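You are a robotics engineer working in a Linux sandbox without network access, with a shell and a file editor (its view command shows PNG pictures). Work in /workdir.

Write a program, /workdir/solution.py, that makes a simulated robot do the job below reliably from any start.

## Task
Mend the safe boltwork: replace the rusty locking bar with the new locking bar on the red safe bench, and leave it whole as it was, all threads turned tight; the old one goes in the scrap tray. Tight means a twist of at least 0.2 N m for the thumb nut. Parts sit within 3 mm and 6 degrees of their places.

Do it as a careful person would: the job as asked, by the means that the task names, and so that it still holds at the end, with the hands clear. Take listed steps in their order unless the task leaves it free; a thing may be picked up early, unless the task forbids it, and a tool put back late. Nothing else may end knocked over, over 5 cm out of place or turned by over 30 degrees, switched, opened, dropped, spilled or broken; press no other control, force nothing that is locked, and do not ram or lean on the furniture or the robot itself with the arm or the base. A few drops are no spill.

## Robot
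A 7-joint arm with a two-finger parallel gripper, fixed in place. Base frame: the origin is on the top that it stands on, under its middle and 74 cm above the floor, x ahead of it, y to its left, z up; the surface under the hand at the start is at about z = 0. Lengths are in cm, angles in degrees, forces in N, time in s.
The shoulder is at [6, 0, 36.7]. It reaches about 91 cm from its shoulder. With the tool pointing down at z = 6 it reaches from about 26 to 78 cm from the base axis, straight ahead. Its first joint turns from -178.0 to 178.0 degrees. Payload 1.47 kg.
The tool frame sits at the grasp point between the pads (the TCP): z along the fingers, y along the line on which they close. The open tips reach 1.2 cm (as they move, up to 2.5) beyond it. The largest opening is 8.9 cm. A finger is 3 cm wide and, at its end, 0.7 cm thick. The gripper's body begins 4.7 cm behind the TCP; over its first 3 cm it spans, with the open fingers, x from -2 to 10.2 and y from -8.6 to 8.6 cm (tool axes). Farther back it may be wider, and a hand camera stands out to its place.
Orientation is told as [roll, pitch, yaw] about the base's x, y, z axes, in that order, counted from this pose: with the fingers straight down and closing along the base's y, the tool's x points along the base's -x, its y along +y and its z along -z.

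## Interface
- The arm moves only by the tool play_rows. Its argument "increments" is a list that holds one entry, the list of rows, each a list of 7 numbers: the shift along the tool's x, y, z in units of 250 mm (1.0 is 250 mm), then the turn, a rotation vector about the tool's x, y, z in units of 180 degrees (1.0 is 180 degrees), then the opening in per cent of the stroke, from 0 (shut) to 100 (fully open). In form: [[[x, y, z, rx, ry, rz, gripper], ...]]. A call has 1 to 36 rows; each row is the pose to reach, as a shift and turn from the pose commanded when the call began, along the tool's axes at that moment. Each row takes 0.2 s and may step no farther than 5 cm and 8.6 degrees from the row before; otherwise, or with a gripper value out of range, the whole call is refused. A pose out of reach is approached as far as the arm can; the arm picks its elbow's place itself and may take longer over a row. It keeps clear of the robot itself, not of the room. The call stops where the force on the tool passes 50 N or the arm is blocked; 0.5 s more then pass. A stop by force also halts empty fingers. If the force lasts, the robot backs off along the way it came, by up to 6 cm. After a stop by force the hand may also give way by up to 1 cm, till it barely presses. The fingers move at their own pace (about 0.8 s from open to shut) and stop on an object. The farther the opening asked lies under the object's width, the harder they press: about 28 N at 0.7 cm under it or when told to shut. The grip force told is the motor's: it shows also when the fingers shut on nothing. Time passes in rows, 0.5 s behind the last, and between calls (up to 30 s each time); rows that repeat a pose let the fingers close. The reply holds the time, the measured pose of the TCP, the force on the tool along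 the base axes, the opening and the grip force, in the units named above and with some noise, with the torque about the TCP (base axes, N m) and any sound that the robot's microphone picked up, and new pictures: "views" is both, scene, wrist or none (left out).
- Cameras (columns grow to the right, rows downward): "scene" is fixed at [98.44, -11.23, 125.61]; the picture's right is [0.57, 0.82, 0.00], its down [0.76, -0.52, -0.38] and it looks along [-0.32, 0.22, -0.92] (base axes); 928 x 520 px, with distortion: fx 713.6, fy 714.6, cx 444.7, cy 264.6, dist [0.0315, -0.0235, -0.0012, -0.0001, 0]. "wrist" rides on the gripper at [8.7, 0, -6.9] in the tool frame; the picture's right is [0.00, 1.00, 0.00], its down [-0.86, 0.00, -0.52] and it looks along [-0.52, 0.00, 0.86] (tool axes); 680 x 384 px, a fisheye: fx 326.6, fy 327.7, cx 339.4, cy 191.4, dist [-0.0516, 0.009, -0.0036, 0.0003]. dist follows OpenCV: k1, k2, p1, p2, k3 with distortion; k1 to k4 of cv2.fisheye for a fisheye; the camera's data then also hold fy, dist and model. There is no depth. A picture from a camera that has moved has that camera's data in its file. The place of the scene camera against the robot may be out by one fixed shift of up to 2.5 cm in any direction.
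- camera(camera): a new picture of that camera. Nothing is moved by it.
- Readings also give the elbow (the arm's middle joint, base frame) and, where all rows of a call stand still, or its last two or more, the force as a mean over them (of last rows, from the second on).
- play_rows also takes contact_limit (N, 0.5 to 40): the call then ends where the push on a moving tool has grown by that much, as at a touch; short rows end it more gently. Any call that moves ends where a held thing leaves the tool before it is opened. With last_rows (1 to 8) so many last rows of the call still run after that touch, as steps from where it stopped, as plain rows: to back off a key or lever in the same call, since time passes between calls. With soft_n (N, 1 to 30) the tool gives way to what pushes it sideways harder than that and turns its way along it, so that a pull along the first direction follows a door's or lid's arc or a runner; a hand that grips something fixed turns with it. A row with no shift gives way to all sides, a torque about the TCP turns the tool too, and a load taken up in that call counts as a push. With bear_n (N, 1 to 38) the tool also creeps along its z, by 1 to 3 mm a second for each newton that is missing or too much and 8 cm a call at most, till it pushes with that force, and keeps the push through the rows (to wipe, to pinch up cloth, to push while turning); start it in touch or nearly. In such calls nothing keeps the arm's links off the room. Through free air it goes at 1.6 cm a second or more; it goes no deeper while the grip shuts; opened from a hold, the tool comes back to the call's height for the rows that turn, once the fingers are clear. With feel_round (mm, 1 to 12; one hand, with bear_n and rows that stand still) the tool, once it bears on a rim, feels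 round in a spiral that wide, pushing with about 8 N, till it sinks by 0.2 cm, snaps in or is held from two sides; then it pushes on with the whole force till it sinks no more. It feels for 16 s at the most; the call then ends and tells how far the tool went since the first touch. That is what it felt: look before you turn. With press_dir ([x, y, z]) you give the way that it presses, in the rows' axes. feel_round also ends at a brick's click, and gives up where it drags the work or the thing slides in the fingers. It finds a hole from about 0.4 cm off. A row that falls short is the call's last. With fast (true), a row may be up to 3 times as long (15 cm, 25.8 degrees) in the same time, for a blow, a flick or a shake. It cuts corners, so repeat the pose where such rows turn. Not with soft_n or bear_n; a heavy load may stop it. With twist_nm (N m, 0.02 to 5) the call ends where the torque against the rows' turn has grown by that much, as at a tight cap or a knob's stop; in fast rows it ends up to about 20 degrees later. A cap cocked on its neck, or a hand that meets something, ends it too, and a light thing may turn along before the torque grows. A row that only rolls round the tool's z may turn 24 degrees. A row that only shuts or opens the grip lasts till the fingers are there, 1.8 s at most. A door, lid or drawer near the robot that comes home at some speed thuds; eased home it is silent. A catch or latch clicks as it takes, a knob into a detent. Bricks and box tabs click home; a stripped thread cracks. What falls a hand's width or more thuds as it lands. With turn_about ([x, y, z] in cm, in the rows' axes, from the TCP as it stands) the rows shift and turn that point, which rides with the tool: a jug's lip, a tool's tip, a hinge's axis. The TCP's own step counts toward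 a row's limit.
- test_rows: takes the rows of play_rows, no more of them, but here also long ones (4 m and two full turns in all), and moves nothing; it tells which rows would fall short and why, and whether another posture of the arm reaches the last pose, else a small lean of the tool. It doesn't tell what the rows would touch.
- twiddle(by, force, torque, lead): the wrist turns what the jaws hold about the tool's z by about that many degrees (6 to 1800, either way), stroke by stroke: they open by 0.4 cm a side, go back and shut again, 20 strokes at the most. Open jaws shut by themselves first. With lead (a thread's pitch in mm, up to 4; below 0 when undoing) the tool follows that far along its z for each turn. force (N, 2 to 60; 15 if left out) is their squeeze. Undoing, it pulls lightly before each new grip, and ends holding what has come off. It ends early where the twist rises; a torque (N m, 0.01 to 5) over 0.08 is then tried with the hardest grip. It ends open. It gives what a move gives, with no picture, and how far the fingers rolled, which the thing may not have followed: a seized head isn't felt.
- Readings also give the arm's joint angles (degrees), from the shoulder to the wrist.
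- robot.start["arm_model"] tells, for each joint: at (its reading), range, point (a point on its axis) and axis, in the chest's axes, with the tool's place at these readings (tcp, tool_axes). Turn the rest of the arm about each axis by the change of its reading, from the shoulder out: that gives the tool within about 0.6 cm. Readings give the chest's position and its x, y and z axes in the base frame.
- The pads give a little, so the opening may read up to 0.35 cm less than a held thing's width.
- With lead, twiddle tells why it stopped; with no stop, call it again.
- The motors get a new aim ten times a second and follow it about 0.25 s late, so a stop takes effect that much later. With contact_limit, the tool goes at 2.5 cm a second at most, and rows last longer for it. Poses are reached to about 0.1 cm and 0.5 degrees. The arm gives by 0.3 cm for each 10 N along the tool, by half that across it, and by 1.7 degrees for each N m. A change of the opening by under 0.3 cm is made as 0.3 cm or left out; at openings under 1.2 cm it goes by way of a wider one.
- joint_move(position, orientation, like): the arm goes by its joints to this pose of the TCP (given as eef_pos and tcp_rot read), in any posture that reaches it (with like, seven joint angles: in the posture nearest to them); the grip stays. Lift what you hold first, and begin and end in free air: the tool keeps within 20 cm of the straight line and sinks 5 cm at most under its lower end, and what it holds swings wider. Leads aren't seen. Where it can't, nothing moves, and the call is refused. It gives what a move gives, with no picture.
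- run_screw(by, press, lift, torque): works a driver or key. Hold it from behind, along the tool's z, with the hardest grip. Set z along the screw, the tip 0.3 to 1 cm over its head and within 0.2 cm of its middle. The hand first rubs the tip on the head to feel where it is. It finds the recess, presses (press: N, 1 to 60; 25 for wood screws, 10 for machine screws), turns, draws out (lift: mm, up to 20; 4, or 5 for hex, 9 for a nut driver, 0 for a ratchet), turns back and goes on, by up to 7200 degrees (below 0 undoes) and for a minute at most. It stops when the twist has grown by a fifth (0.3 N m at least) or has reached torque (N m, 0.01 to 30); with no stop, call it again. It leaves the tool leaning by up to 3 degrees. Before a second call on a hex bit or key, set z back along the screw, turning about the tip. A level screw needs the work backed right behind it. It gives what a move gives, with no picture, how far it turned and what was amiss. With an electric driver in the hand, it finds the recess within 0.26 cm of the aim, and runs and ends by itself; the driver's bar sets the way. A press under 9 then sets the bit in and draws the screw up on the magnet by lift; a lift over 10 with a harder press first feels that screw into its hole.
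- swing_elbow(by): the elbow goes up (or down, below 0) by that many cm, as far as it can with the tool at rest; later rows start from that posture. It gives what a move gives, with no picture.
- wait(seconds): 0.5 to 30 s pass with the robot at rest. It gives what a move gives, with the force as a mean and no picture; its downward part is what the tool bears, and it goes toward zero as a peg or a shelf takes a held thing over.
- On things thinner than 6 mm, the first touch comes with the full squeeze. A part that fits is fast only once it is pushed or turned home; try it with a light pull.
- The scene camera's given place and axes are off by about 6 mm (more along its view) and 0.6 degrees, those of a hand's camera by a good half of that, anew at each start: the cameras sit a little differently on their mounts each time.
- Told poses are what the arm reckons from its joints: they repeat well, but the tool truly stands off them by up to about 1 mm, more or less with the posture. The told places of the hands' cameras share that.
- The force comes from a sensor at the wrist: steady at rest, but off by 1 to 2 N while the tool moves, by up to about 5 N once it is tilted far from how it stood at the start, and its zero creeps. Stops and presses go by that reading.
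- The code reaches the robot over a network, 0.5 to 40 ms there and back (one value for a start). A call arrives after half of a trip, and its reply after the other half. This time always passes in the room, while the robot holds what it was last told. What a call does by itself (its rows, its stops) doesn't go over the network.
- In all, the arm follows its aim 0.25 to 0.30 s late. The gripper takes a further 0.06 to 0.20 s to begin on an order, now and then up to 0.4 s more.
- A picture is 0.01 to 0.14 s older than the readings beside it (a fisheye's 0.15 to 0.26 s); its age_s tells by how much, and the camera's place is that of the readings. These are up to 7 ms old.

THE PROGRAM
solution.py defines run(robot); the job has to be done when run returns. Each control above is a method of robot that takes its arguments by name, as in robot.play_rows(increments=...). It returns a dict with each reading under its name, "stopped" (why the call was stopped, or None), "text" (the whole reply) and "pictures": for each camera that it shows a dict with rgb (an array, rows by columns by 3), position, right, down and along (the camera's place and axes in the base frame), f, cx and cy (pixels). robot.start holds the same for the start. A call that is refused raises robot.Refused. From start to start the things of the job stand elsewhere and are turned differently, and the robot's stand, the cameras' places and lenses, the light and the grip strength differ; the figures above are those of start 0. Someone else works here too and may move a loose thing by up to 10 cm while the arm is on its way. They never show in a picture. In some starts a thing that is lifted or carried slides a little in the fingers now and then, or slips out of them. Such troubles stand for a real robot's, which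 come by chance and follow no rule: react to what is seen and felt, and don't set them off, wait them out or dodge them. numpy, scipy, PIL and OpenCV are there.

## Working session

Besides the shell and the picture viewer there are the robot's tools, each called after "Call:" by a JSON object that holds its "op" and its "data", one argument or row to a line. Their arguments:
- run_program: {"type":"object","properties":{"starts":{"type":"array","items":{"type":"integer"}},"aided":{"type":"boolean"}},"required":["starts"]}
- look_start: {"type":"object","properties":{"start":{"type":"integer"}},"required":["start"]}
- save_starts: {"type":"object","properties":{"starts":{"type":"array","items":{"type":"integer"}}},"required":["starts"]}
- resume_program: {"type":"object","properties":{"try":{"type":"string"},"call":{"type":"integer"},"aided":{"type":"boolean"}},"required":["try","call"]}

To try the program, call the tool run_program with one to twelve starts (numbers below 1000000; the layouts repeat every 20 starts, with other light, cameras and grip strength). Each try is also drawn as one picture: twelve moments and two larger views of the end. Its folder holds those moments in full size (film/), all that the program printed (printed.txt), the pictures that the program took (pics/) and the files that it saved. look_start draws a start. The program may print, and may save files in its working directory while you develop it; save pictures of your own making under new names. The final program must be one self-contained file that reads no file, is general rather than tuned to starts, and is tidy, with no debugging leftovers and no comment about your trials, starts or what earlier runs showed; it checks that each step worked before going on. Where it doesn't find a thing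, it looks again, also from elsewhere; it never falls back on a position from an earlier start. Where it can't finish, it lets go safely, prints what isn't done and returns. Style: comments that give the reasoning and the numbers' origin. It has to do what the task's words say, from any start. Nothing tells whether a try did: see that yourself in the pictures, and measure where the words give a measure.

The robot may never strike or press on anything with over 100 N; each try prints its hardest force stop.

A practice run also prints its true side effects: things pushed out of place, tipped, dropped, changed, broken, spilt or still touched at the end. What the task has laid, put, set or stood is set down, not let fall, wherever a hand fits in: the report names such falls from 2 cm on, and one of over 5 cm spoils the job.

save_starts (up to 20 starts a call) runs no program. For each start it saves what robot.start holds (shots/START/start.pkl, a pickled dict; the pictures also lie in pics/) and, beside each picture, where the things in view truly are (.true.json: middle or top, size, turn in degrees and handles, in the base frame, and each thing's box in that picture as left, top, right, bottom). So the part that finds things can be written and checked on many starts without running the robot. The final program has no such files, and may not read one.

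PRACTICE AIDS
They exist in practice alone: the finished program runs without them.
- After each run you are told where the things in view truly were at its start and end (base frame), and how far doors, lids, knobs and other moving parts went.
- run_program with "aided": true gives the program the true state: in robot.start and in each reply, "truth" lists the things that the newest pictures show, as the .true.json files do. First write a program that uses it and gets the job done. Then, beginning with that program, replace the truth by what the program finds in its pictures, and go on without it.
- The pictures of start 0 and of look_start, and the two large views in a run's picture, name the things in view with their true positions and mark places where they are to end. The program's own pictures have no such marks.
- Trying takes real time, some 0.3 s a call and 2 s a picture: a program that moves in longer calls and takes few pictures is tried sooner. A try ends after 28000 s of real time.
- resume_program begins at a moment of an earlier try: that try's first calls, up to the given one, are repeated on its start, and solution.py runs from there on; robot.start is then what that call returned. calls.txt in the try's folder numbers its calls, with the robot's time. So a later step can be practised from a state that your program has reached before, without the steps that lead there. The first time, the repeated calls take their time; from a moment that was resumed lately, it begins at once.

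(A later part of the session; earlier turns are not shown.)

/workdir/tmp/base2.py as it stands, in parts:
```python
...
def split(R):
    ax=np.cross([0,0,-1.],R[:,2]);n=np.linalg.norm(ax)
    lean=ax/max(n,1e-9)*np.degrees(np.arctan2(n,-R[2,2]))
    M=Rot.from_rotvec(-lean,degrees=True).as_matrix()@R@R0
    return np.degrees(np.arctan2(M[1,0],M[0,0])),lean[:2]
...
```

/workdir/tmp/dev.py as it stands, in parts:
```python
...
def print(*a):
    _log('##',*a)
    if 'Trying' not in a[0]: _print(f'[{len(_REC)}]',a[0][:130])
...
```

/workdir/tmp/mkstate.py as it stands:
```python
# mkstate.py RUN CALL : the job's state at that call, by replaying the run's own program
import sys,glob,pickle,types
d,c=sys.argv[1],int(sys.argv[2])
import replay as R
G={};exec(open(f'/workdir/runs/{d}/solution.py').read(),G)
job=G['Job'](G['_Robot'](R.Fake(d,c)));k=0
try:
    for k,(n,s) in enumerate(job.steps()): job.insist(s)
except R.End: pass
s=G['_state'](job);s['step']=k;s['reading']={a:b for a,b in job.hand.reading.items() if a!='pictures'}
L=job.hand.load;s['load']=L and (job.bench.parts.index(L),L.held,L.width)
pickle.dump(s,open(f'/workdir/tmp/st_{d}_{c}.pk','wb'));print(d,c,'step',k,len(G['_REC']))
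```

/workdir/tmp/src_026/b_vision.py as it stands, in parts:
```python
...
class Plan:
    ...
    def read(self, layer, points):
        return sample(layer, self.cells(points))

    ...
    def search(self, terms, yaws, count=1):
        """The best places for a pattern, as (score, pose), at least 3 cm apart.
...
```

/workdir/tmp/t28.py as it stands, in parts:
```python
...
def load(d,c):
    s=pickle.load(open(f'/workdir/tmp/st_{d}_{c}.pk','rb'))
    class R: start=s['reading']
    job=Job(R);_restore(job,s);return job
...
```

```bash
cd /workdir && cat runs/026_start93/pics/002_scene.json | head -c 700; echo; python - <<'E'
import json,glob,os
import numpy as np
r='runs/026_start93'
calls=[l.split() for l in open(r+'/calls.txt')]
print(calls[100:104])
for f in sorted(glob.glob(r+'/pics/*_wrist.json')):
    j=json.load(open(f)); n=int(os.path.basename(f)[:3])
    if 80<n<330: print(n, calls[n-1][1], np.round(j['position'],1), end=' | ')
E
```

```text
{"position": [86.19, 23.34, 91.63], "right": [-0.1437, 0.9896, 0.0], "down": [0.9072, 0.1318, -0.3995], "along": [-0.3954, -0.0574, -0.9167], "f": 713.6, "cx": 444.7, "cy": 264.6, "fy": 714.6, "dist": [0.0315, -0.0235, -0.0012, -0.0001, 0], "model": "radial", "age_s": 0.019}
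[['101', '557.1', 's', 'play_rows'], ['102', '561.2', 's', 'play_rows'], ['103', '562.6', 's', 'play_rows'], ['104', '563.8', 's', 'play_rows']]
87 529.6 [48.8 18.9 18.1] | 91 542.5 [48.7 19.  18.3] | 104 563.8 [76.8  1.2 13.5] | 113 577.3 [74.6 -4.1 20.9] | 115 581.0 [74.4  6.4 20.8] | 117 585.6 [65.3 19.8 21. ] | 119 590.2 [61.2 29.6 21. ] | 124 600.0 [63.6 16.2 20.2] | 131 612.7 [65.3 19.8 23.3] | 133 618.5 [61.2 29.5 23.3] | 135 620.9 [46.9 28.5 25.5] | 137 623.5 [68.8 27.1 25.4] | 139 625.9 [54.9 10.1 25.4] | 141 636.9 [65.3 19.9 21. ] | 144 640.4 [61.2 29.5 21.1] | 149 649.0 [63.4 16.1 20.2] | 155 662.0 [44.7 21.6 45.8] | 157 663.6 [60.1 34.7 45.9] | 159 669.7 [76.4 17.9 45.9] | 161 673.8 [65.2 -0.3 45.9] | 164 680.2 [65.4 19.9 21.1] | 166 683.6 [61.3 29.5 21. ] | 171 691.2 [63.6 16.3 20.3] | 178 701.3 [69.3 -7.5 13.4] | 187 717.8 [ 66.4 -12.3  20.9] | 189 722.4 [67.7 -2.  20.9] | 191 727.9 [59.7 14.  21. ] | 193 731.3 [56.3 23.9 20.9] | 198 737.1 [56.1 20.9 20.3] | 204 749.4 [59.8 14.  23.4] | 207 756.0 [56.2 23.8 23.3] | 209 760.1 [42.  23.8 25.5] | 211 766.5 [63.8 21.1 25.2] | 213 769.9 [48.9  4.9 25.4] | 215 774.6 [59.8 14.  20.9] | 217 778.0 [56.2 23.8 21. ] | 222 785.1 [56.1 20.8 20.1] | 230 800.7 [ 50.4 -15.8  13.2] | 237 811.6 [ 49.1 -21.   20.9] | 239 815.5 [ 52.6 -11.   20.8] | 241 820.6 [70.3 33.9 21. ] | 243 824.0 [64.9 42.7 20.9] | 245 827.5 [63.  17.4 20.9] | 247 830.9 [59.1 27.2 20.9] | 252 838.7 [61.1 25.8 18.3] | 260 857.6 [70.2 34.4 12.8] | 262 863.1 [70.2 34.6 12.8] | 268 873.3 [70.1 33.9 20.9] | 270 878.0 [64.6 42.8 20.9] | 272 882.8 [70.  33.9 21. ] | 275 888.2 [64.5 42.8 20.9] | 277 891.2 [72.4  4.8 20.9] | 279 895.1 [71.  15.2 20.9] | 283 903.0 [73.7  8.5 13. ] | 292 919.0 [61.2 26.  17.5] | 310 952.1 [ 49.  -20.9  21. ] | 312 958.4 [ 52.6 -11.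   21. ] | 317 966.2 [ 50.3 -15.8  13. ] | 325 982.4 [56.1 20.9 19.5] | 
```

```bash
cd /workdir && python - <<'E'
import glob,re,collections
c=collections.Counter();n=0
for f in sorted(glob.glob('runs/0*/log.txt')):
    L=open(f).read().split('\n');n+=1
    for i,l in enumerate(L):
        if 'left the fingers' in l and not any('INJECT' in x for x in L[max(0,i-4):i]):
            p=re.search(r'the (.*?) has left',l)[1];c[p]+=1
            print(f.split('/')[1],p,'|',[x[:150] for x in L[max(0,i-3):i] if 'STOP' in x or 'HEARD' in x])
print(n,c)
E
sed -n '122,132p;147,156p;196,205p' runs/026_start93/calls.txt | paste -s
```

```text
009_start26 new locking bar | ['[197 865] STOP play_rows stopped in row 5: the held thing left the tool; the commanded pose is now the measured one 0.0 [37.28, 39.35, 14.65]']
009_start29 guide strap | ['[110 544] STOP play_rows stopped in row 10: the held thing left the tool; the commanded pose is now the measured one 0.0 [62.27, 5.87, 36.07]']
009_start38 new locking bar | ['[395 1149] STOP play_rows stopped in row 10: the held thing left the tool; the commanded pose is now the measured one 0.0 [-24.13, -55.24, 7.35]']
010_start26 thumb nut | ['[78 636] STOP play_rows stopped in row 5: the held thing left the tool; the commanded pose is now the measured one 0.0 [41.52, 52.8, 14.32]', '[78 636] HEARD thud']
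010_start37 thumb nut | ['[42 255] STOP play_rows stopped in row 6: the held thing left the tool; the commanded pose is now the measured one 0.0 [28.74, -42.6, 14.44]']
010_start37 thumb nut | ['[326 1003] STOP play_rows stopped in row 6: the held thing left the tool; the commanded pose is now the measured one 0.0 [17.11, -47.81, 5.53]']
010_start37 thumb nut | ['[339 1029] STOP play_rows stopped in row 8: the held thing left the tool; the commanded pose is now the measured one 0.0 [17.2, -47.82, 6.58]']
010_start37 thumb nut | []
013_start31 bolt carrier | ['[224 772] STOP play_rows stopped in row 12: the held thing left the tool 0.0 [45.48, -16.36, 8.17]']
013_start34 thumb nut | ['[46 242] STOP play_rows stopped in row 12: the held thing left the tool 0.0 [43.64, 42.89, 14.17]', '[46 242] HEARD thud']
014_start41 new locking bar | ['[204 730] STOP play_rows stopped in row 20: the held thing left the tool 0.0 [32.66, 71.37, 12.27]']
014_start41 bolt carrier | ['[287 894] STOP play_rows stopped in row 7: the held thing left the tool 0.0 [45.7, 23.5, 5.68]']
014_start42 bolt carrier | ['[248 825] STOP play_rows stopped in row 8: the held thing left the tool 0.0 [24.21, -27.43, 6.19]']
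014_start47 thumb nut | ['[51 306] STOP play_rows stopped in row 5: the held thing left the tool 0.0 [60.41, -40.18, 7.86]']
014_start48 guide strap | ['[101 533] STOP play_rows stopped in row 18: the held thing left the tool 0.0 [44.37, 24.65, 7.72]']
015_start34 bolt carrier | ['[607 1543] STOP play_rows stopped in row 6: the held thing left the tool 0.0 [33.61, 27.8, 10.94]']
015_start40 thumb nut | ['[575 1617] STOP play_rows stopped in row 5: the held thing left the tool 0.0 [70.83, 10.65, 5.63]']
015_start52 thumb nut | ['[349 1013] STOP play_rows stopped in row 9: the held thing left the tool 0.0 [22.49, 65.4, 6.58]']
016_start55 thumb nut | ['[367 1052] STOP play_rows stopped in row 6: the held thing left the tool 0.0 [43.4, 50.6, 5.79]']
016_start58 thumb nut | ['[588 1591] STOP play_rows stopped in row 6: the held thing left the tool 0.0 [27.82, -64.12, 5.91]']
016_start61 bolt carrier | ['[143 743] STOP play_rows stopped in row 4: the held thing left the tool 0.0 [34.63, 40.4, 12.36]']
017_start60 thumb nut | ['[90 525] STOP play_rows stopped in row 10: the held thing left the tool 0.0 [79.3, 13.15, 6.76]']
017_start65 guide strap | ['[130 840] STOP play_rows stopped in row 9: the held thing left the tool 0.0 [53.91, -18.68, 13.14]']
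017_start67 bolt carrier | ['[310 931] STOP play_rows stopped in row 10: the held thing left the tool 0.0 [34.23, -30.7, 12.16]']
017_start67 thumb nut | ['[483 1452] STOP play_rows stopped in row 10: the held thing left the tool 0.0 [60.4, -41.83, 6.57]']
018_start65 guide strap | ['[108 579] STOP play_rows stopped in row 14: the held thing left the tool 0.0 [31.86, -28.19, 6.44]']
018_start65 bolt carrier | ['[136 632] STOP play_rows stopped in row 7: the held thing left the tool 0.0 [39.93, -22.95, 11.26]']
018_start65 thumb nut | ['[443 1230] STOP play_rows stopped in row 13: the held thing left the tool 0.0 [48.24, -32.74, 36.16]', '[443 1230] HEARD thud']
018_start71 thumb nut | ['[368 1080] STOP play_rows stopped in row 16: the held thing left the tool 0.0 [68.69, 1.69, 6.89]']
020_start70 thumb nut | ['[119 1555] STOP play_rows stopped in row 6: the held thing left the tool 0.0 [65.88, 5.2, 5.23]']
021_start71 thumb nut | ['[61 1669] STOP play_rows stopped in row 8: the held thing left the tool 0.0 [69.3, 0.63, 6.88]']
023_start72 thumb nut | ['[448 1398] STOP play_rows stopped in row 15: the held thing left the tool 0.0 [23.38, 61.9, 9.7]']
023_start73 guide strap | ['[126 592] STOP play_rows stopped in row 5: the held thing left the tool 0.0 [60.72, 14.44, 12.34]']
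023_start75 thumb nut | ['[82 503] STOP play_rows stopped in row 8: the held thing left the tool 0.0 [42.14, 60.5, 6.77]']
023_start76 new locking bar | []
023_start78 thumb nut | ['[78 498] STOP play_rows stopped in row 4: the held thing left the tool 0.0 [20.36, -59.31, 13.3]']
023_start78 new locking bar | ['[308 966] STOP play_rows stopped in row 9: the held thing left the tool 0.0 [-23.75, -52.74, 6.62]']
023_start78 new locking bar | ['[332 1019] STOP play_rows stopped in row 5: the held thing left the tool 0.0 [-17.67, -57.52, 6.79]']
023_start79 thumb nut | ['[465 1322] STOP play_rows stopped in row 11: the held thing left the tool 0.0 [41.08, -51.04, 7.42]']
023_start79 thumb nut | ['[544 1483] STOP play_rows stopped in row 5: the held thing left the tool 0.0 [39.36, -50.73, 5.48]']
023_start79 thumb nut | ['[566 1528] STOP play_rows stopped in row 10: the held thing left the tool 0.0 [40.78, -51.54, 7.28]']
023_start82 guide strap | ['[347 1037] STOP play_rows stopped in row 6: the held thing left the tool 0.0 [35.98, -48.63, 5.39]']
77 Counter({'thumb nut': 23, 'bolt carrier': 7, 'new locking bar': 6, 'guide strap': 6})
122 598.3 s play_rows	123 598.4 s camera	124 600.0 s play_rows	125 604.2 s play_rows	126 605.6 s play_rows	127 606.7 s play_rows	128 606.8 s camera	129 609.4 s play_rows	130 611.1 s play_rows	131 612.7 s play_rows	132 614.5 s play_rows	147 647.8 s play_rows	148 649.0 s play_rows	149 649.0 s camera	150 651.6 s play_rows	151 653.2 s play_rows	152 655.7 s play_rows	153 659.6 s play_rows	154 660.8 s play_rows	155 662.0 s play_rows	156 662.0 s camera	196 735.9 s play_rows	197 737.1 s play_rows	198 737.1 s camera	199 739.5 s play_rows	200 741.1 s play_rows	201 743.1 s play_rows	202 747.1 s play_rows	203 748.3 s play_rows	204 749.4 s play_rows	205 749.5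 s camera
```

```bash
cd /workdir && python - <<'E'
import cv2,numpy as np
r='runs/026_start93/pics/%03d_wrist.png'
ims=[cv2.putText(cv2.imread(r%n)[:, 90:590].copy(),str(n),(5,25),0,.8,(0,255,255),2) for n in (124,141,149,164,198,215)]
cv2.imwrite('tmp/m.png',np.vstack([np.hstack(ims[:3]),np.hstack(ims[3:])]))
E
```

```text
(no output)
```

View /workdir/tmp/m.png

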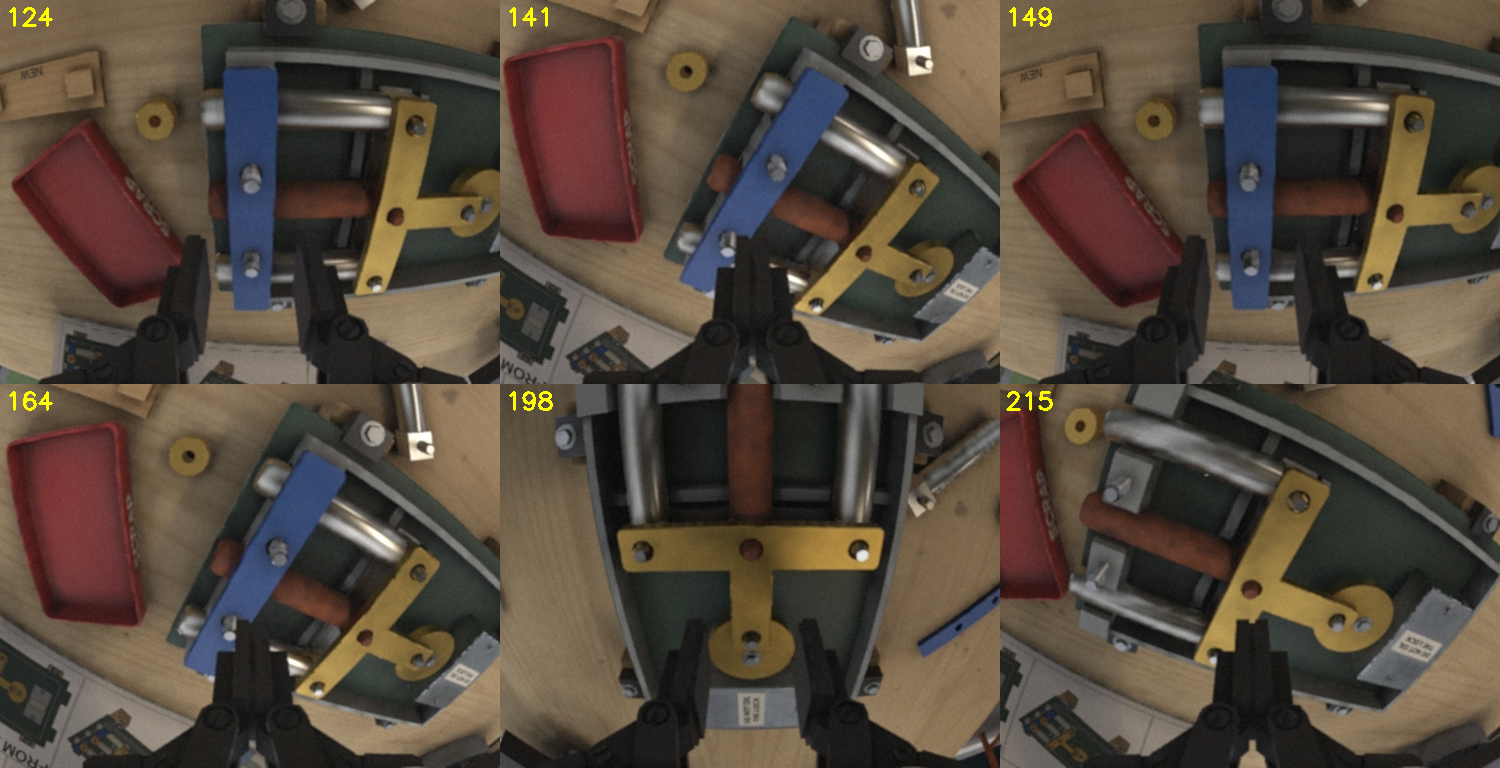

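Call:
{"op": "run_program", "data": {
  "starts": [94,95,96,97,98,99,100,101,102,103,107]
}}

```text
start 94: the program ran to its end; ended at 1395 s after 370 calls; force stops 0; side effects: none; picture: runs/027_start94/film.png
truly, at the start (base frame, cm): locking bar middle [34.1, 41.2, 6.9], turned 45.0 degrees; locking bar middle [44.9, 37.1, 1.7], turned -161.0 degrees; locking bar middle [27.0, 48.2, 6.9], turned 45.0 degrees; bolt carrier middle [25.6, 39.8, 7.6], turned 45.0 degrees; guide strap middle [32.8, 47.0, 7.6], turned 45.0 degrees; thumb nut middle [34.6, 45.2, 8.8], turned 45.0 degrees; thumb nut middle [31.0, 48.7, 8.8], turned 45.0 degrees; rusty locking bar middle [30.5, 44.7, 6.9], turned 45.0 degrees; scrap tray top [38.2, 59.7, 0.4], turned 6.0 degrees; leaflet middle [2.1, 65.4, 13.3], turned 50.0 degrees; scrap tray middle [38.2, 59.7, 1.2], turned 6.0 degrees
truly, at the end (base frame, cm): locking bar middle [34.1, 41.2, 6.9], turned 45.0 degrees; locking bar middle [30.5, 44.7, 6.9], turned 45.0 degrees; locking bar middle [27.0, 48.2, 6.9], turned 45.0 degrees; bolt carrier middle [25.6, 39.8, 7.6], turned 45.0 degrees; guide strap middle [32.8, 47.0, 7.6], turned 45.0 degrees; thumb nut middle [34.6, 45.2, 8.8], turned -31.0 degrees; thumb nut middle [31.0, 48.7, 8.8], turned 49.0 degrees; rusty locking bar middle [38.2, 59.8, 2.1], turned 21.0 degrees; scrap tray top [38.2, 59.7, 0.4], turned 6.0 degrees; scrap tray middle [38.2, 59.7, 1.2], turned 6.0 degrees; motor block middle [56.6, 35.4, 1.1], turned 31.0 degrees; leaflet middle [2.1, 65.4, 13.3], turned 50.0 degrees
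Trying again: the guide strap has left the fingers.
The boltwork is mended.

start 95: the program ran to its end; ended at 1540 s after 378 calls; force stops 0; side effects: none; picture: runs/027_start95/film.png
truly, at the start (base frame, cm): locking bar middle [30.0, 53.2, 6.9], turned 90.0 degrees; locking bar middle [32.9, 64.9, 1.7], turned 24.0 degrees; locking bar middle [20.0, 53.2, 6.9], turned 90.0 degrees; bolt carrier middle [25.0, 46.3, 7.6], turned 90.0 degrees; guide strap middle [25.0, 56.4, 7.6], turned 90.0 degrees; thumb nut middle [27.5, 56.4, 8.8], turned 90.0 degrees; thumb nut middle [22.5, 56.4, 8.8], turned 90.0 degrees; rusty locking bar middle [25.0, 53.2, 6.9], turned 90.0 degrees; scrap tray top [17.2, 69.0, 0.4], turned 119.0 degrees; leaflet middle [-2.8, 47.0, 13.3], turned 89.0 degrees
truly, at the end (base frame, cm): locking bar middle [30.0, 53.2, 6.9], turned 90.0 degrees; locking bar middle [25.0, 53.2, 6.9], turned 90.0 degrees; locking bar middle [20.0, 53.2, 6.9], turned 90.0 degrees; bolt carrier middle [25.1, 46.3, 7.6], turned 90.0 degrees; guide strap middle [25.1, 56.4, 7.6], turned 90.0 degrees; thumb nut middle [27.5, 56.4, 8.8], turned 91.0 degrees; thumb nut middle [22.5, 56.4, 8.8], turned -117.0 degrees; rusty locking bar middle [17.2, 68.9, 2.1], turned 104.0 degrees; scrap tray top [17.2, 69.0, 0.4], turned 119.0 degrees; scrap tray middle [17.2, 69.0, 1.2], turned 119.0 degrees; leaflet middle [-2.8, 47.0, 13.3], turned 89.0 degrees; motor block middle [50.0, 65.0, 1.1], turned 76.0 degrees
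Trying again: turning the thumb nut ended early: it turns too hard, or the strokes slip, at about 0.50 N m.
The boltwork is mended.

start 96: the program ran to its end; ended at 1344 s after 353 calls; force stops 0; side effects: none; picture: runs/027_start96/film.png
truly, at the start (base frame, cm): locking bar middle [62.4, 12.9, 6.9], turned 45.0 degrees; locking bar middle [80.0, 21.3, 1.9], turned -94.0 degrees; locking bar middle [55.3, 20.0, 6.9], turned 45.0 degrees; bolt carrier middle [53.9, 11.5, 7.6], turned 45.0 degrees; guide strap middle [61.1, 18.7, 7.6], turned 45.0 degrees; thumb nut middle [62.9, 16.9, 8.8], turned 45.0 degrees; thumb nut middle [59.3, 20.5, 8.8], turned 45.0 degrees; rusty locking bar middle [58.8, 16.4, 6.9], turned 45.0 degrees; scrap tray top [63.7, 29.7, 0.4], turned 73.0 degrees
truly, at the end (base frame, cm): locking bar middle [62.4, 12.9, 6.9], turned 45.0 degrees; locking bar middle [58.8, 16.5, 6.9], turned 45.0 degrees; locking bar middle [55.3, 20.0, 6.9], turned 45.0 degrees; bolt carrier middle [54.0, 11.6, 7.6], turned 45.0 degrees; guide strap middle [61.1, 18.7, 7.6], turned 45.0 degrees; thumb nut middle [62.9, 16.9, 8.8], turned 31.0 degrees; thumb nut middle [59.3, 20.5, 8.8], turned -161.0 degrees; rusty locking bar middle [63.5, 29.7, 2.1], turned 58.0 degrees; scrap tray top [63.7, 29.7, 0.4], turned 73.0 degrees; scrap tray middle [63.7, 29.7, 1.2], turned 73.0 degrees; leaflet middle [35.2, 39.2, 13.3], turned 51.0 degrees; motor block middle [84.8, 7.1, 1.1], turned 31.0 degrees
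The boltwork is mended.

start 97: the program ran to its end; ended at 1370 s after 375 calls; force stops 0; side effects: none; picture: runs/027_start97/film.png
truly, at the start (base frame, cm): locking bar middle [27.0, -41.1, 6.9], turned -45.0 degrees; locking bar middle [40.8, -52.0, 1.5], turned -82.0 degrees; locking bar middle [34.1, -34.1, 6.9], turned -45.0 degrees; bolt carrier middle [25.6, -32.7, 7.6], turned -45.0 degrees; guide strap middle [32.8, -39.9, 7.6], turned -45.0 degrees; thumb nut middle [31.1, -41.6, 8.8], turned -45.0 degrees; thumb nut middle [34.6, -38.1, 8.8], turned -45.0 degrees; rusty locking bar middle [30.6, -37.6, 6.9], turned -45.0 degrees; scrap tray top [47.9, -42.2, 0.4], turned 107.0 degrees; leaflet middle [50.1, -12.7, 13.3], turned -46.0 degrees; scrap tray middle [47.9, -42.2, 1.2], turned 107.0 degrees
truly, at the end (base frame, cm): locking bar middle [27.0, -41.1, 6.9], turned -45.0 degrees; locking bar middle [30.6, -37.7, 6.9], turned -45.0 degrees; locking bar middle [34.1, -34.1, 6.9], turned -45.0 degrees; bolt carrier middle [25.7, -32.6, 7.6], turned -45.0 degrees; guide strap middle [32.8, -40.0, 7.6], turned -45.0 degrees; thumb nut middle [31.1, -41.6, 8.8], turned -69.0 degrees; thumb nut middle [34.6, -38.1, 8.8], turned 139.0 degrees; rusty locking bar middle [47.9, -42.2, 2.1], turned -58.0 degrees; scrap tray top [47.9, -42.2, 0.4], turned 107.0 degrees; scrap tray middle [47.9, -42.2, 1.2], turned 107.0 degrees; leaflet middle [50.1, -12.7, 13.3], turned -46.0 degrees; motor block middle [21.2, -63.6, 1.1], turned -59.0 degrees
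The boltwork is mended.

start 98: the program ran to its end; ended at 1435 s after 422 calls; force stops 0; side effects: none; picture: runs/027_start98/film.png
truly, at the start (base frame, cm): locking bar middle [12.9, -62.4, 6.9], turned -45.0 degrees; locking bar middle [5.0, -67.2, 1.7], turned 59.0 degrees; locking bar middle [20.0, -55.3, 6.9], turned -45.0 degrees; bolt carrier middle [11.5, -53.9, 7.6], turned -45.0 degrees; guide strap middle [18.7, -61.1, 7.6], turned -45.0 degrees; thumb nut middle [16.9, -62.9, 8.8], turned -45.0 degrees; thumb nut middle [20.4, -59.3, 8.8], turned -45.0 degrees; rusty locking bar middle [16.4, -58.8, 6.9], turned -45.0 degrees; scrap tray top [16.7, -78.8, 0.4], turned 141.0 degrees
truly, at the end (base frame, cm): locking bar middle [12.8, -62.3, 6.9], turned -45.0 degrees; locking bar middle [16.5, -58.8, 6.9], turned -45.0 degrees; locking bar middle [20.0, -55.3, 6.9], turned -45.0 degrees; bolt carrier middle [11.6, -53.9, 7.6], turned -46.0 degrees; guide strap middle [18.7, -61.2, 7.6], turned -44.0 degrees; thumb nut middle [16.9, -62.9, 8.8], turned -59.0 degrees; thumb nut middle [20.4, -59.3, 8.8], turned -71.0 degrees; rusty locking bar middle [16.7, -78.8, 2.1], turned -54.0 degrees; scrap tray top [16.7, -78.8, 0.4], turned 141.0 degrees; scrap tray middle [16.7, -78.8, 1.2], turned 141.0 degrees; motor block middle [7.1, -84.9, 1.1], turned -59.0 degrees
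Trying again: the new locking bar can't be put in its place from this grip.
The boltwork is mended.

start 99: the program ran to its end; ended at 1374 s after 354 calls; force stops 0; side effects: none; picture: runs/027_start99/film.png
truly, at the start (base frame, cm): locking bar middle [53.2, -40.0, 6.9], turned 0.0 degrees; locking bar middle [59.0, -50.8, 1.7], turned -134.0 degrees; locking bar middle [53.2, -30.0, 6.9], turned 0.0 degrees; bolt carrier middle [46.2, -35.0, 7.6], turned 0.0 degrees; guide strap middle [56.4, -35.0, 7.6], turned 0.0 degrees; thumb nut middle [56.4, -37.5, 8.8], turned 0.0 degrees; thumb nut middle [56.4, -32.5, 8.8], turned 0.0 degrees; rusty locking bar middle [53.2, -35.0, 6.9], turned 0.0 degrees; scrap tray top [71.7, -30.7, 0.4], turned 157.0 degrees; leaflet middle [62.8, -9.7, 13.3], turned -2.0 degrees
truly, at the end (base frame, cm): locking bar middle [53.2, -40.0, 6.9], turned 0.0 degrees; locking bar middle [53.2, -35.1, 6.9], turned 0.0 degrees; locking bar middle [53.2, -30.0, 6.9], turned 0.0 degrees; bolt carrier middle [46.3, -35.1, 7.6], turned 0.0 degrees; guide strap middle [56.5, -35.1, 7.6], turned 0.0 degrees; thumb nut middle [56.4, -37.5, 8.8], turned -14.0 degrees; thumb nut middle [56.4, -32.5, 8.8], turned -29.0 degrees; rusty locking bar middle [72.3, -29.6, 2.1], turned -24.0 degrees; scrap tray top [71.7, -30.7, 0.4], turned 157.0 degrees; scrap tray middle [71.7, -30.7, 1.2], turned 157.0 degrees; leaflet middle [62.8, -9.7, 13.3], turned -2.0 degrees; motor block middle [65.0, -60.0, 1.1], turned -14.0 degrees
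The boltwork is mended.

start 100: the program ran to its end; ended at 1317 s after 361 calls; force stops 0; side effects: none; picture: runs/027_start100/film.png
truly, at the start (base frame, cm): locking bar middle [62.4, 12.9, 6.9], turned 45.0 degrees; locking bar middle [65.5, 4.4, 1.7], turned 65.0 degrees; locking bar middle [55.3, 19.9, 6.9], turned 45.0 degrees; bolt carrier middle [53.9, 11.5, 7.6], turned 45.0 degrees; guide strap middle [61.1, 18.7, 7.6], turned 45.0 degrees; thumb nut middle [62.9, 16.9, 8.8], turned 45.0 degrees; thumb nut middle [59.3, 20.4, 8.8], turned 45.0 degrees; rusty locking bar middle [58.8, 16.4, 6.9], turned 45.0 degrees; scrap tray top [65.9, 28.6, 0.4], turned -106.0 degrees; leaflet middle [32.9, 32.2, 13.3], turned 38.0 degrees; scrap tray middle [65.9, 28.6, 1.2], turned -106.0 degrees
truly, at the end (base frame, cm): locking bar middle [62.4, 12.9, 6.9], turned 45.0 degrees; locking bar middle [58.8, 16.4, 6.9], turned 44.0 degrees; locking bar middle [55.3, 19.9, 6.9], turned 45.0 degrees; bolt carrier middle [53.9, 11.5, 7.6], turned 45.0 degrees; guide strap middle [61.1, 18.7, 7.6], turned 45.0 degrees; thumb nut middle [62.9, 16.9, 8.8], turned 29.0 degrees; thumb nut middle [59.3, 20.4, 8.8], turned 21.0 degrees; rusty locking bar middle [65.9, 28.5, 2.1], turned 59.0 degrees; scrap tray top [65.9, 28.6, 0.4], turned -106.0 degrees; scrap tray middle [65.9, 28.6, 1.2], turned -106.0 degrees; leaflet middle [32.9, 32.2, 13.3], turned 38.0 degrees; motor block middle [84.9, 7.1, 1.1], turned 31.0 degrees
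The boltwork is mended.

start 101: the program ran to its end; ended at 1400 s after 360 calls; force stops 0; side effects: none; picture: runs/027_start101/film.png
truly, at the start (base frame, cm): locking bar middle [35.0, 53.2, 6.9], turned 90.0 degrees; locking bar middle [41.3, 67.4, 1.7], turned 48.0 degrees; locking bar middle [25.0, 53.2, 6.9], turned 90.0 degrees; bolt carrier middle [30.0, 46.3, 7.6], turned 90.0 degrees; guide strap middle [30.0, 56.4, 7.6], turned 90.0 degrees; thumb nut middle [32.5, 56.4, 8.8], turned 90.0 degrees; thumb nut middle [27.5, 56.4, 8.8], turned 90.0 degrees; rusty locking bar middle [30.0, 53.2, 6.9], turned 90.0 degrees; scrap tray top [22.6, 67.1, 0.4], turned 38.0 degrees
truly, at the end (base frame, cm): locking bar middle [35.0, 53.2, 6.9], turned 90.0 degrees; locking bar middle [30.0, 53.2, 6.9], turned 91.0 degrees; locking bar middle [25.0, 53.2, 6.9], turned 90.0 degrees; bolt carrier middle [30.0, 46.3, 7.6], turned 90.0 degrees; guide strap middle [30.0, 56.4, 7.6], turned 90.0 degrees; thumb nut middle [32.5, 56.4, 8.8], turned 75.0 degrees; thumb nut middle [27.5, 56.4, 8.8], turned 8.0 degrees; rusty locking bar middle [22.6, 67.2, 2.1], turned 53.0 degrees; scrap tray top [22.6, 67.1, 0.4], turned 38.0 degrees; scrap tray middle [22.6, 67.1, 1.2], turned 38.0 degrees; leaflet middle [-0.1, 45.8, 13.3], turned 93.0 degrees; motor block middle [55.0, 65.0, 1.1], turned 76.0 degrees
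The boltwork is mended.

start 102: the program ran to its end; ended at 1383 s after 379 calls; force stops 0; side effects: none; picture: runs/027_start102/film.png
truly, at the start (base frame, cm): locking bar middle [53.2, -35.0, 6.9], turned 0.0 degrees; locking bar middle [52.4, -44.9, 1.7], turned 168.0 degrees; locking bar middle [53.2, -25.0, 6.9], turned 0.0 degrees; bolt carrier middle [46.2, -30.0, 7.6], turned 0.0 degrees; guide strap middle [56.4, -30.0, 7.6], turned 0.0 degrees; thumb nut middle [56.4, -32.5, 8.8], turned 0.0 degrees; thumb nut middle [56.4, -27.5, 8.8], turned 0.0 degrees; rusty locking bar middle [53.2, -30.0, 6.9], turned 0.0 degrees; scrap tray top [67.8, -21.7, 0.4], turned 122.0 degrees
truly, at the end (base frame, cm): locking bar middle [53.2, -35.0, 6.9], turned 0.0 degrees; locking bar middle [53.1, -30.1, 6.9], turned 0.0 degrees; locking bar middle [53.1, -25.0, 6.9], turned 0.0 degrees; bolt carrier middle [46.2, -30.0, 7.6], turned 1.0 degrees; guide strap middle [56.4, -30.0, 7.6], turned 0.0 degrees; thumb nut middle [56.4, -32.5, 8.8], turned -15.0 degrees; thumb nut middle [56.4, -27.5, 8.8], turned -10.0 degrees; rusty locking bar middle [67.8, -21.7, 2.1], turned -43.0 degrees; scrap tray top [67.8, -21.7, 0.4], turned 122.0 degrees; scrap tray middle [67.8, -21.7, 1.2], turned 122.0 degrees; leaflet middle [64.9, 2.5, 13.3], turned 8.0 degrees; motor block middle [65.0, -55.0, 1.1], turned -14.0 degrees
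Trying again: the bolt carrier is no longer where it was.
The boltwork is mended.

start 103: the program ran to its end; ended at 1292 s after 360 calls; force stops 0; side effects: none; picture: runs/027_start103/film.png
truly, at the start (base frame, cm): locking bar middle [30.0, 48.2, 6.9], turned 90.0 degrees; locking bar middle [40.5, 55.3, 1.7], turned 31.0 degrees; locking bar middle [20.0, 48.2, 6.9], turned 90.0 degrees; bolt carrier middle [25.0, 41.3, 7.6], turned 90.0 degrees; guide strap middle [25.0, 51.4, 7.6], turned 90.0 degrees; thumb nut middle [27.5, 51.4, 8.8], turned 90.0 degrees; thumb nut middle [22.5, 51.4, 8.8], turned 90.0 degrees; rusty locking bar middle [25.0, 48.2, 6.9], turned 90.0 degrees; scrap tray top [16.3, 60.7, 0.4], turned -91.0 degrees; leaflet middle [-7.3, 53.7, 13.3], turned 87.0 degrees; scrap tray middle [16.3, 60.7, 1.2], turned -91.0 degrees
truly, at the end (base frame, cm): locking bar middle [30.0, 48.2, 6.9], turned 90.0 degrees; locking bar middle [24.9, 48.2, 6.9], turned 90.0 degrees; locking bar middle [20.0, 48.2, 6.9], turned 90.0 degrees; bolt carrier middle [25.0, 41.3, 7.6], turned 90.0 degrees; guide strap middle [25.0, 51.5, 7.6], turned 90.0 degrees; thumb nut middle [27.5, 51.4, 8.8], turned -108.0 degrees; thumb nut middle [22.5, 51.4, 8.8], turned -129.0 degrees; rusty locking bar middle [16.3, 60.7, 2.1], turned 74.0 degrees; scrap tray top [16.3, 60.7, 0.4], turned -91.0 degrees; scrap tray middle [16.3, 60.7, 1.2], turned -91.0 degrees; leaflet middle [-7.3, 53.7, 13.3], turned 87.0 degrees; motor block middle [50.0, 60.0, 1.1], turned 76.0 degrees
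The boltwork is mended.

start 107: the program ran to its end; ended at 1390 s after 380 calls; force stops 0; side effects: none; picture: runs/027_start107/film.png
truly, at the start (base frame, cm): locking bar middle [48.2, -30.0, 6.9], turned 0.0 degrees; locking bar middle [71.5, -35.5, 1.7], turned -13.0 degrees; locking bar middle [48.2, -20.0, 6.9], turned 0.0 degrees; bolt carrier middle [41.2, -25.0, 7.6], turned 0.0 degrees; guide strap middle [51.4, -25.0, 7.6], turned 0.0 degrees; thumb nut middle [51.4, -27.5, 8.8], turned 0.0 degrees; thumb nut middle [51.4, -22.5, 8.8], turned 0.0 degrees; rusty locking bar middle [48.2, -25.0, 6.9], turned 0.0 degrees; scrap tray top [64.9, -19.4, 0.4], turned 20.0 degrees; leaflet middle [60.5, 0.6, 13.3], turned -1.0 degrees; scrap tray middle [64.9, -19.4, 1.2], turned 20.0 degrees
truly, at the end (base frame, cm): locking bar middle [48.2, -30.0, 6.9], turned 0.0 degrees; locking bar middle [48.2, -25.0, 6.9], turned 0.0 degrees; locking bar middle [48.2, -20.0, 6.9], turned 0.0 degrees; bolt carrier middle [41.3, -25.0, 7.6], turned 0.0 degrees; guide strap middle [51.4, -25.1, 7.6], turned 0.0 degrees; thumb nut middle [51.4, -27.5, 8.8], turned 7.0 degrees; thumb nut middle [51.4, -22.5, 8.8], turned 158.0 degrees; rusty locking bar middle [64.9, -19.4, 2.1], turned 5.0 degrees; scrap tray top [64.9, -19.4, 0.4], turned 20.0 degrees; leaflet middle [60.5, 0.6, 13.3], turned -1.0 degrees; scrap tray middle [64.9, -19.4, 1.2], turned 20.0 degrees; motor block middle [60.0, -50.0, 1.1], turned -14.0 degrees
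Trying again: the guide strap has left the fingers.
The boltwork is mended.
```

```bash
cd /workdir; grep twiddle runs/027_start95/calls.txt | paste -s; echo; grep twiddle runs/027_start96/calls.txt | paste -s; grep -h "too hard" runs/*/log.txt runs/*/printed.txt | head; for r in runs/026_* runs/027_*; do echo -n "$(basename $r):$(grep -c twiddle $r/calls.txt 2>/dev/null) "; done; echo; grep -h twiddle runs/023_start72/log.txt | cut -c1-200; cat tmp/mkresume.py
```

```text
38 126.5 s twiddle	41 201.7 s twiddle	44 270.7 s twiddle	54 348.1 s twiddle	57 423.4 s twiddle	60 487.1 s twiddle	63 504.9 s twiddle	91 621.8 s twiddle	94 696.7 s twiddle	97 728.8 s twiddle	314 1198.0 s twiddle	317 1260.5 s twiddle	320 1287.1 s twiddle	357 1416.2 s twiddle	360 1478.8 s twiddle	363 1514.8 s twiddle

35 134.8 s twiddle	38 198.0 s twiddle	41 258.6 s twiddle	68 385.5 s twiddle	71 462.5 s twiddle	74 495.1 s twiddle	292 977.4 s twiddle	295 1041.4 s twiddle	298 1076.9 s twiddle	333 1200.5 s twiddle	336 1264.3 s twiddle	339 1320.7 s twiddle
[39 253] twiddle -414.0 11.7 3.68 it turns too hard, or the strokes slip, at about 0.47 N m
[39 253] ## Trying again: turning the thumb nut ended early: it turns too hard, or the strokes slip, at about 0.47 N m.
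[84 589] twiddle -413.0 11.56 3.68 it turns too hard, or the strokes slip, at about 0.50 N m
[84 589] ## Trying again: turning the thumb nut ended early: it turns too hard, or the strokes slip, at about 0.50 N m.
[68 492] twiddle -363.0 11.65 3.65 it turns too hard, or the strokes slip, at about 0.44 N m
[68 492] ## Trying again: turning the thumb nut ended early: it turns too hard, or the strokes slip, at about 0.44 N m.
[41 253] twiddle -413.0 11.7 3.69 it turns too hard, or the strokes slip, at about 0.47 N m
[41 253] ## Trying again: turning the thumb nut ended early: it turns too hard, or the strokes slip, at about 0.47 N m.
[46 309] twiddle -182.0 11.66 3.72 it turns too hard, or the strokes slip, at about 0.40 N m
[46 309] ## Trying again: turning the thumb nut ended early: it turns too hard, or the strokes slip, at about 0.40 N m.
026_start84:12 026_start85:14 026_start86:14 026_start88:12 026_start89:12 026_start90:12 026_start91:12 026_start92:12 026_start93:12 027_start100:12 027_start101:13 027_start102:13 027_start103:12 027_start107:13 027_start94:12 027_start95:16 027_start96:12 027_start97:12 027_start98:12 027_start99:13 
[37 126] twiddle -910.0 11.32 3.72 None
[40 202] twiddle -900.0 11.58 3.72 None
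[43 235] twiddle -360.0 12.18 2.4 it has come off its thread and is still held
[72 360] twiddle -911.0 11.24 3.84 None
[75 437] twiddle -900.0 11.75 3.72 None
[78 520] twiddle -658.0 11.85 3.69 None
[81 531] twiddle -240.0 12.01 2.55 it has come off its thread and is still held
[396 1209] twiddle 1080.0 11.04 3.93 None
[399 1273] twiddle 900.0 10.86 3.72 None
[402 1307] twiddle 183.0 10.74 3.63 the twist at the wrist rose to the torque asked for
[593 1755] twiddle 1070.0 11.12 3.84 None
[596 1818] twiddle 900.0 10.76 3.72 None
[599 1893] twiddle 421.0 10.48 3.72 the twist at the wrist rose to the torque asked for
# mkresume.py NSTEPS RUN:CALL... : appends a resuming run() to solution.py; the state is picked by the tool's place
import sys,pickle,zlib,base64,os
n=int(sys.argv[1]);S=[]
for a in sys.argv[2:]:
    d,c=a.split(':');f=f'/workdir/tmp/st_{d}_{c}.pk'
    if not os.path.exists(f): os.system(f'cd /workdir/tmp && python mkstate.py {d} {c}')
    S.append(pickle.load(open(f,'rb')))
b=base64.b64encode(zlib.compress(pickle.dumps(S)))
open('/workdir/solution.py','a').write(f'''
import zlib as _z,base64 as _b64
def _stepsr(job):
    _ST=min(_pk.loads(_z.decompress(_b64.b64decode({b!r}))),key=lambda s:norm(np.subtract(s['reading']['eef_pos'],job.hand.reading['eef_pos'])))
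    _restore(job,_ST)
    if _ST['load']:
        p=job.hand.load=job.bench.parts[_ST['load'][0]];p.held,p.width=_ST['load'][1:];p.gripped=p.held;job.hand.opening=0
    return list(_stepsd(job))[_ST['step']:_ST['step']+{n}]
Job.steps=_stepsr
''')
```

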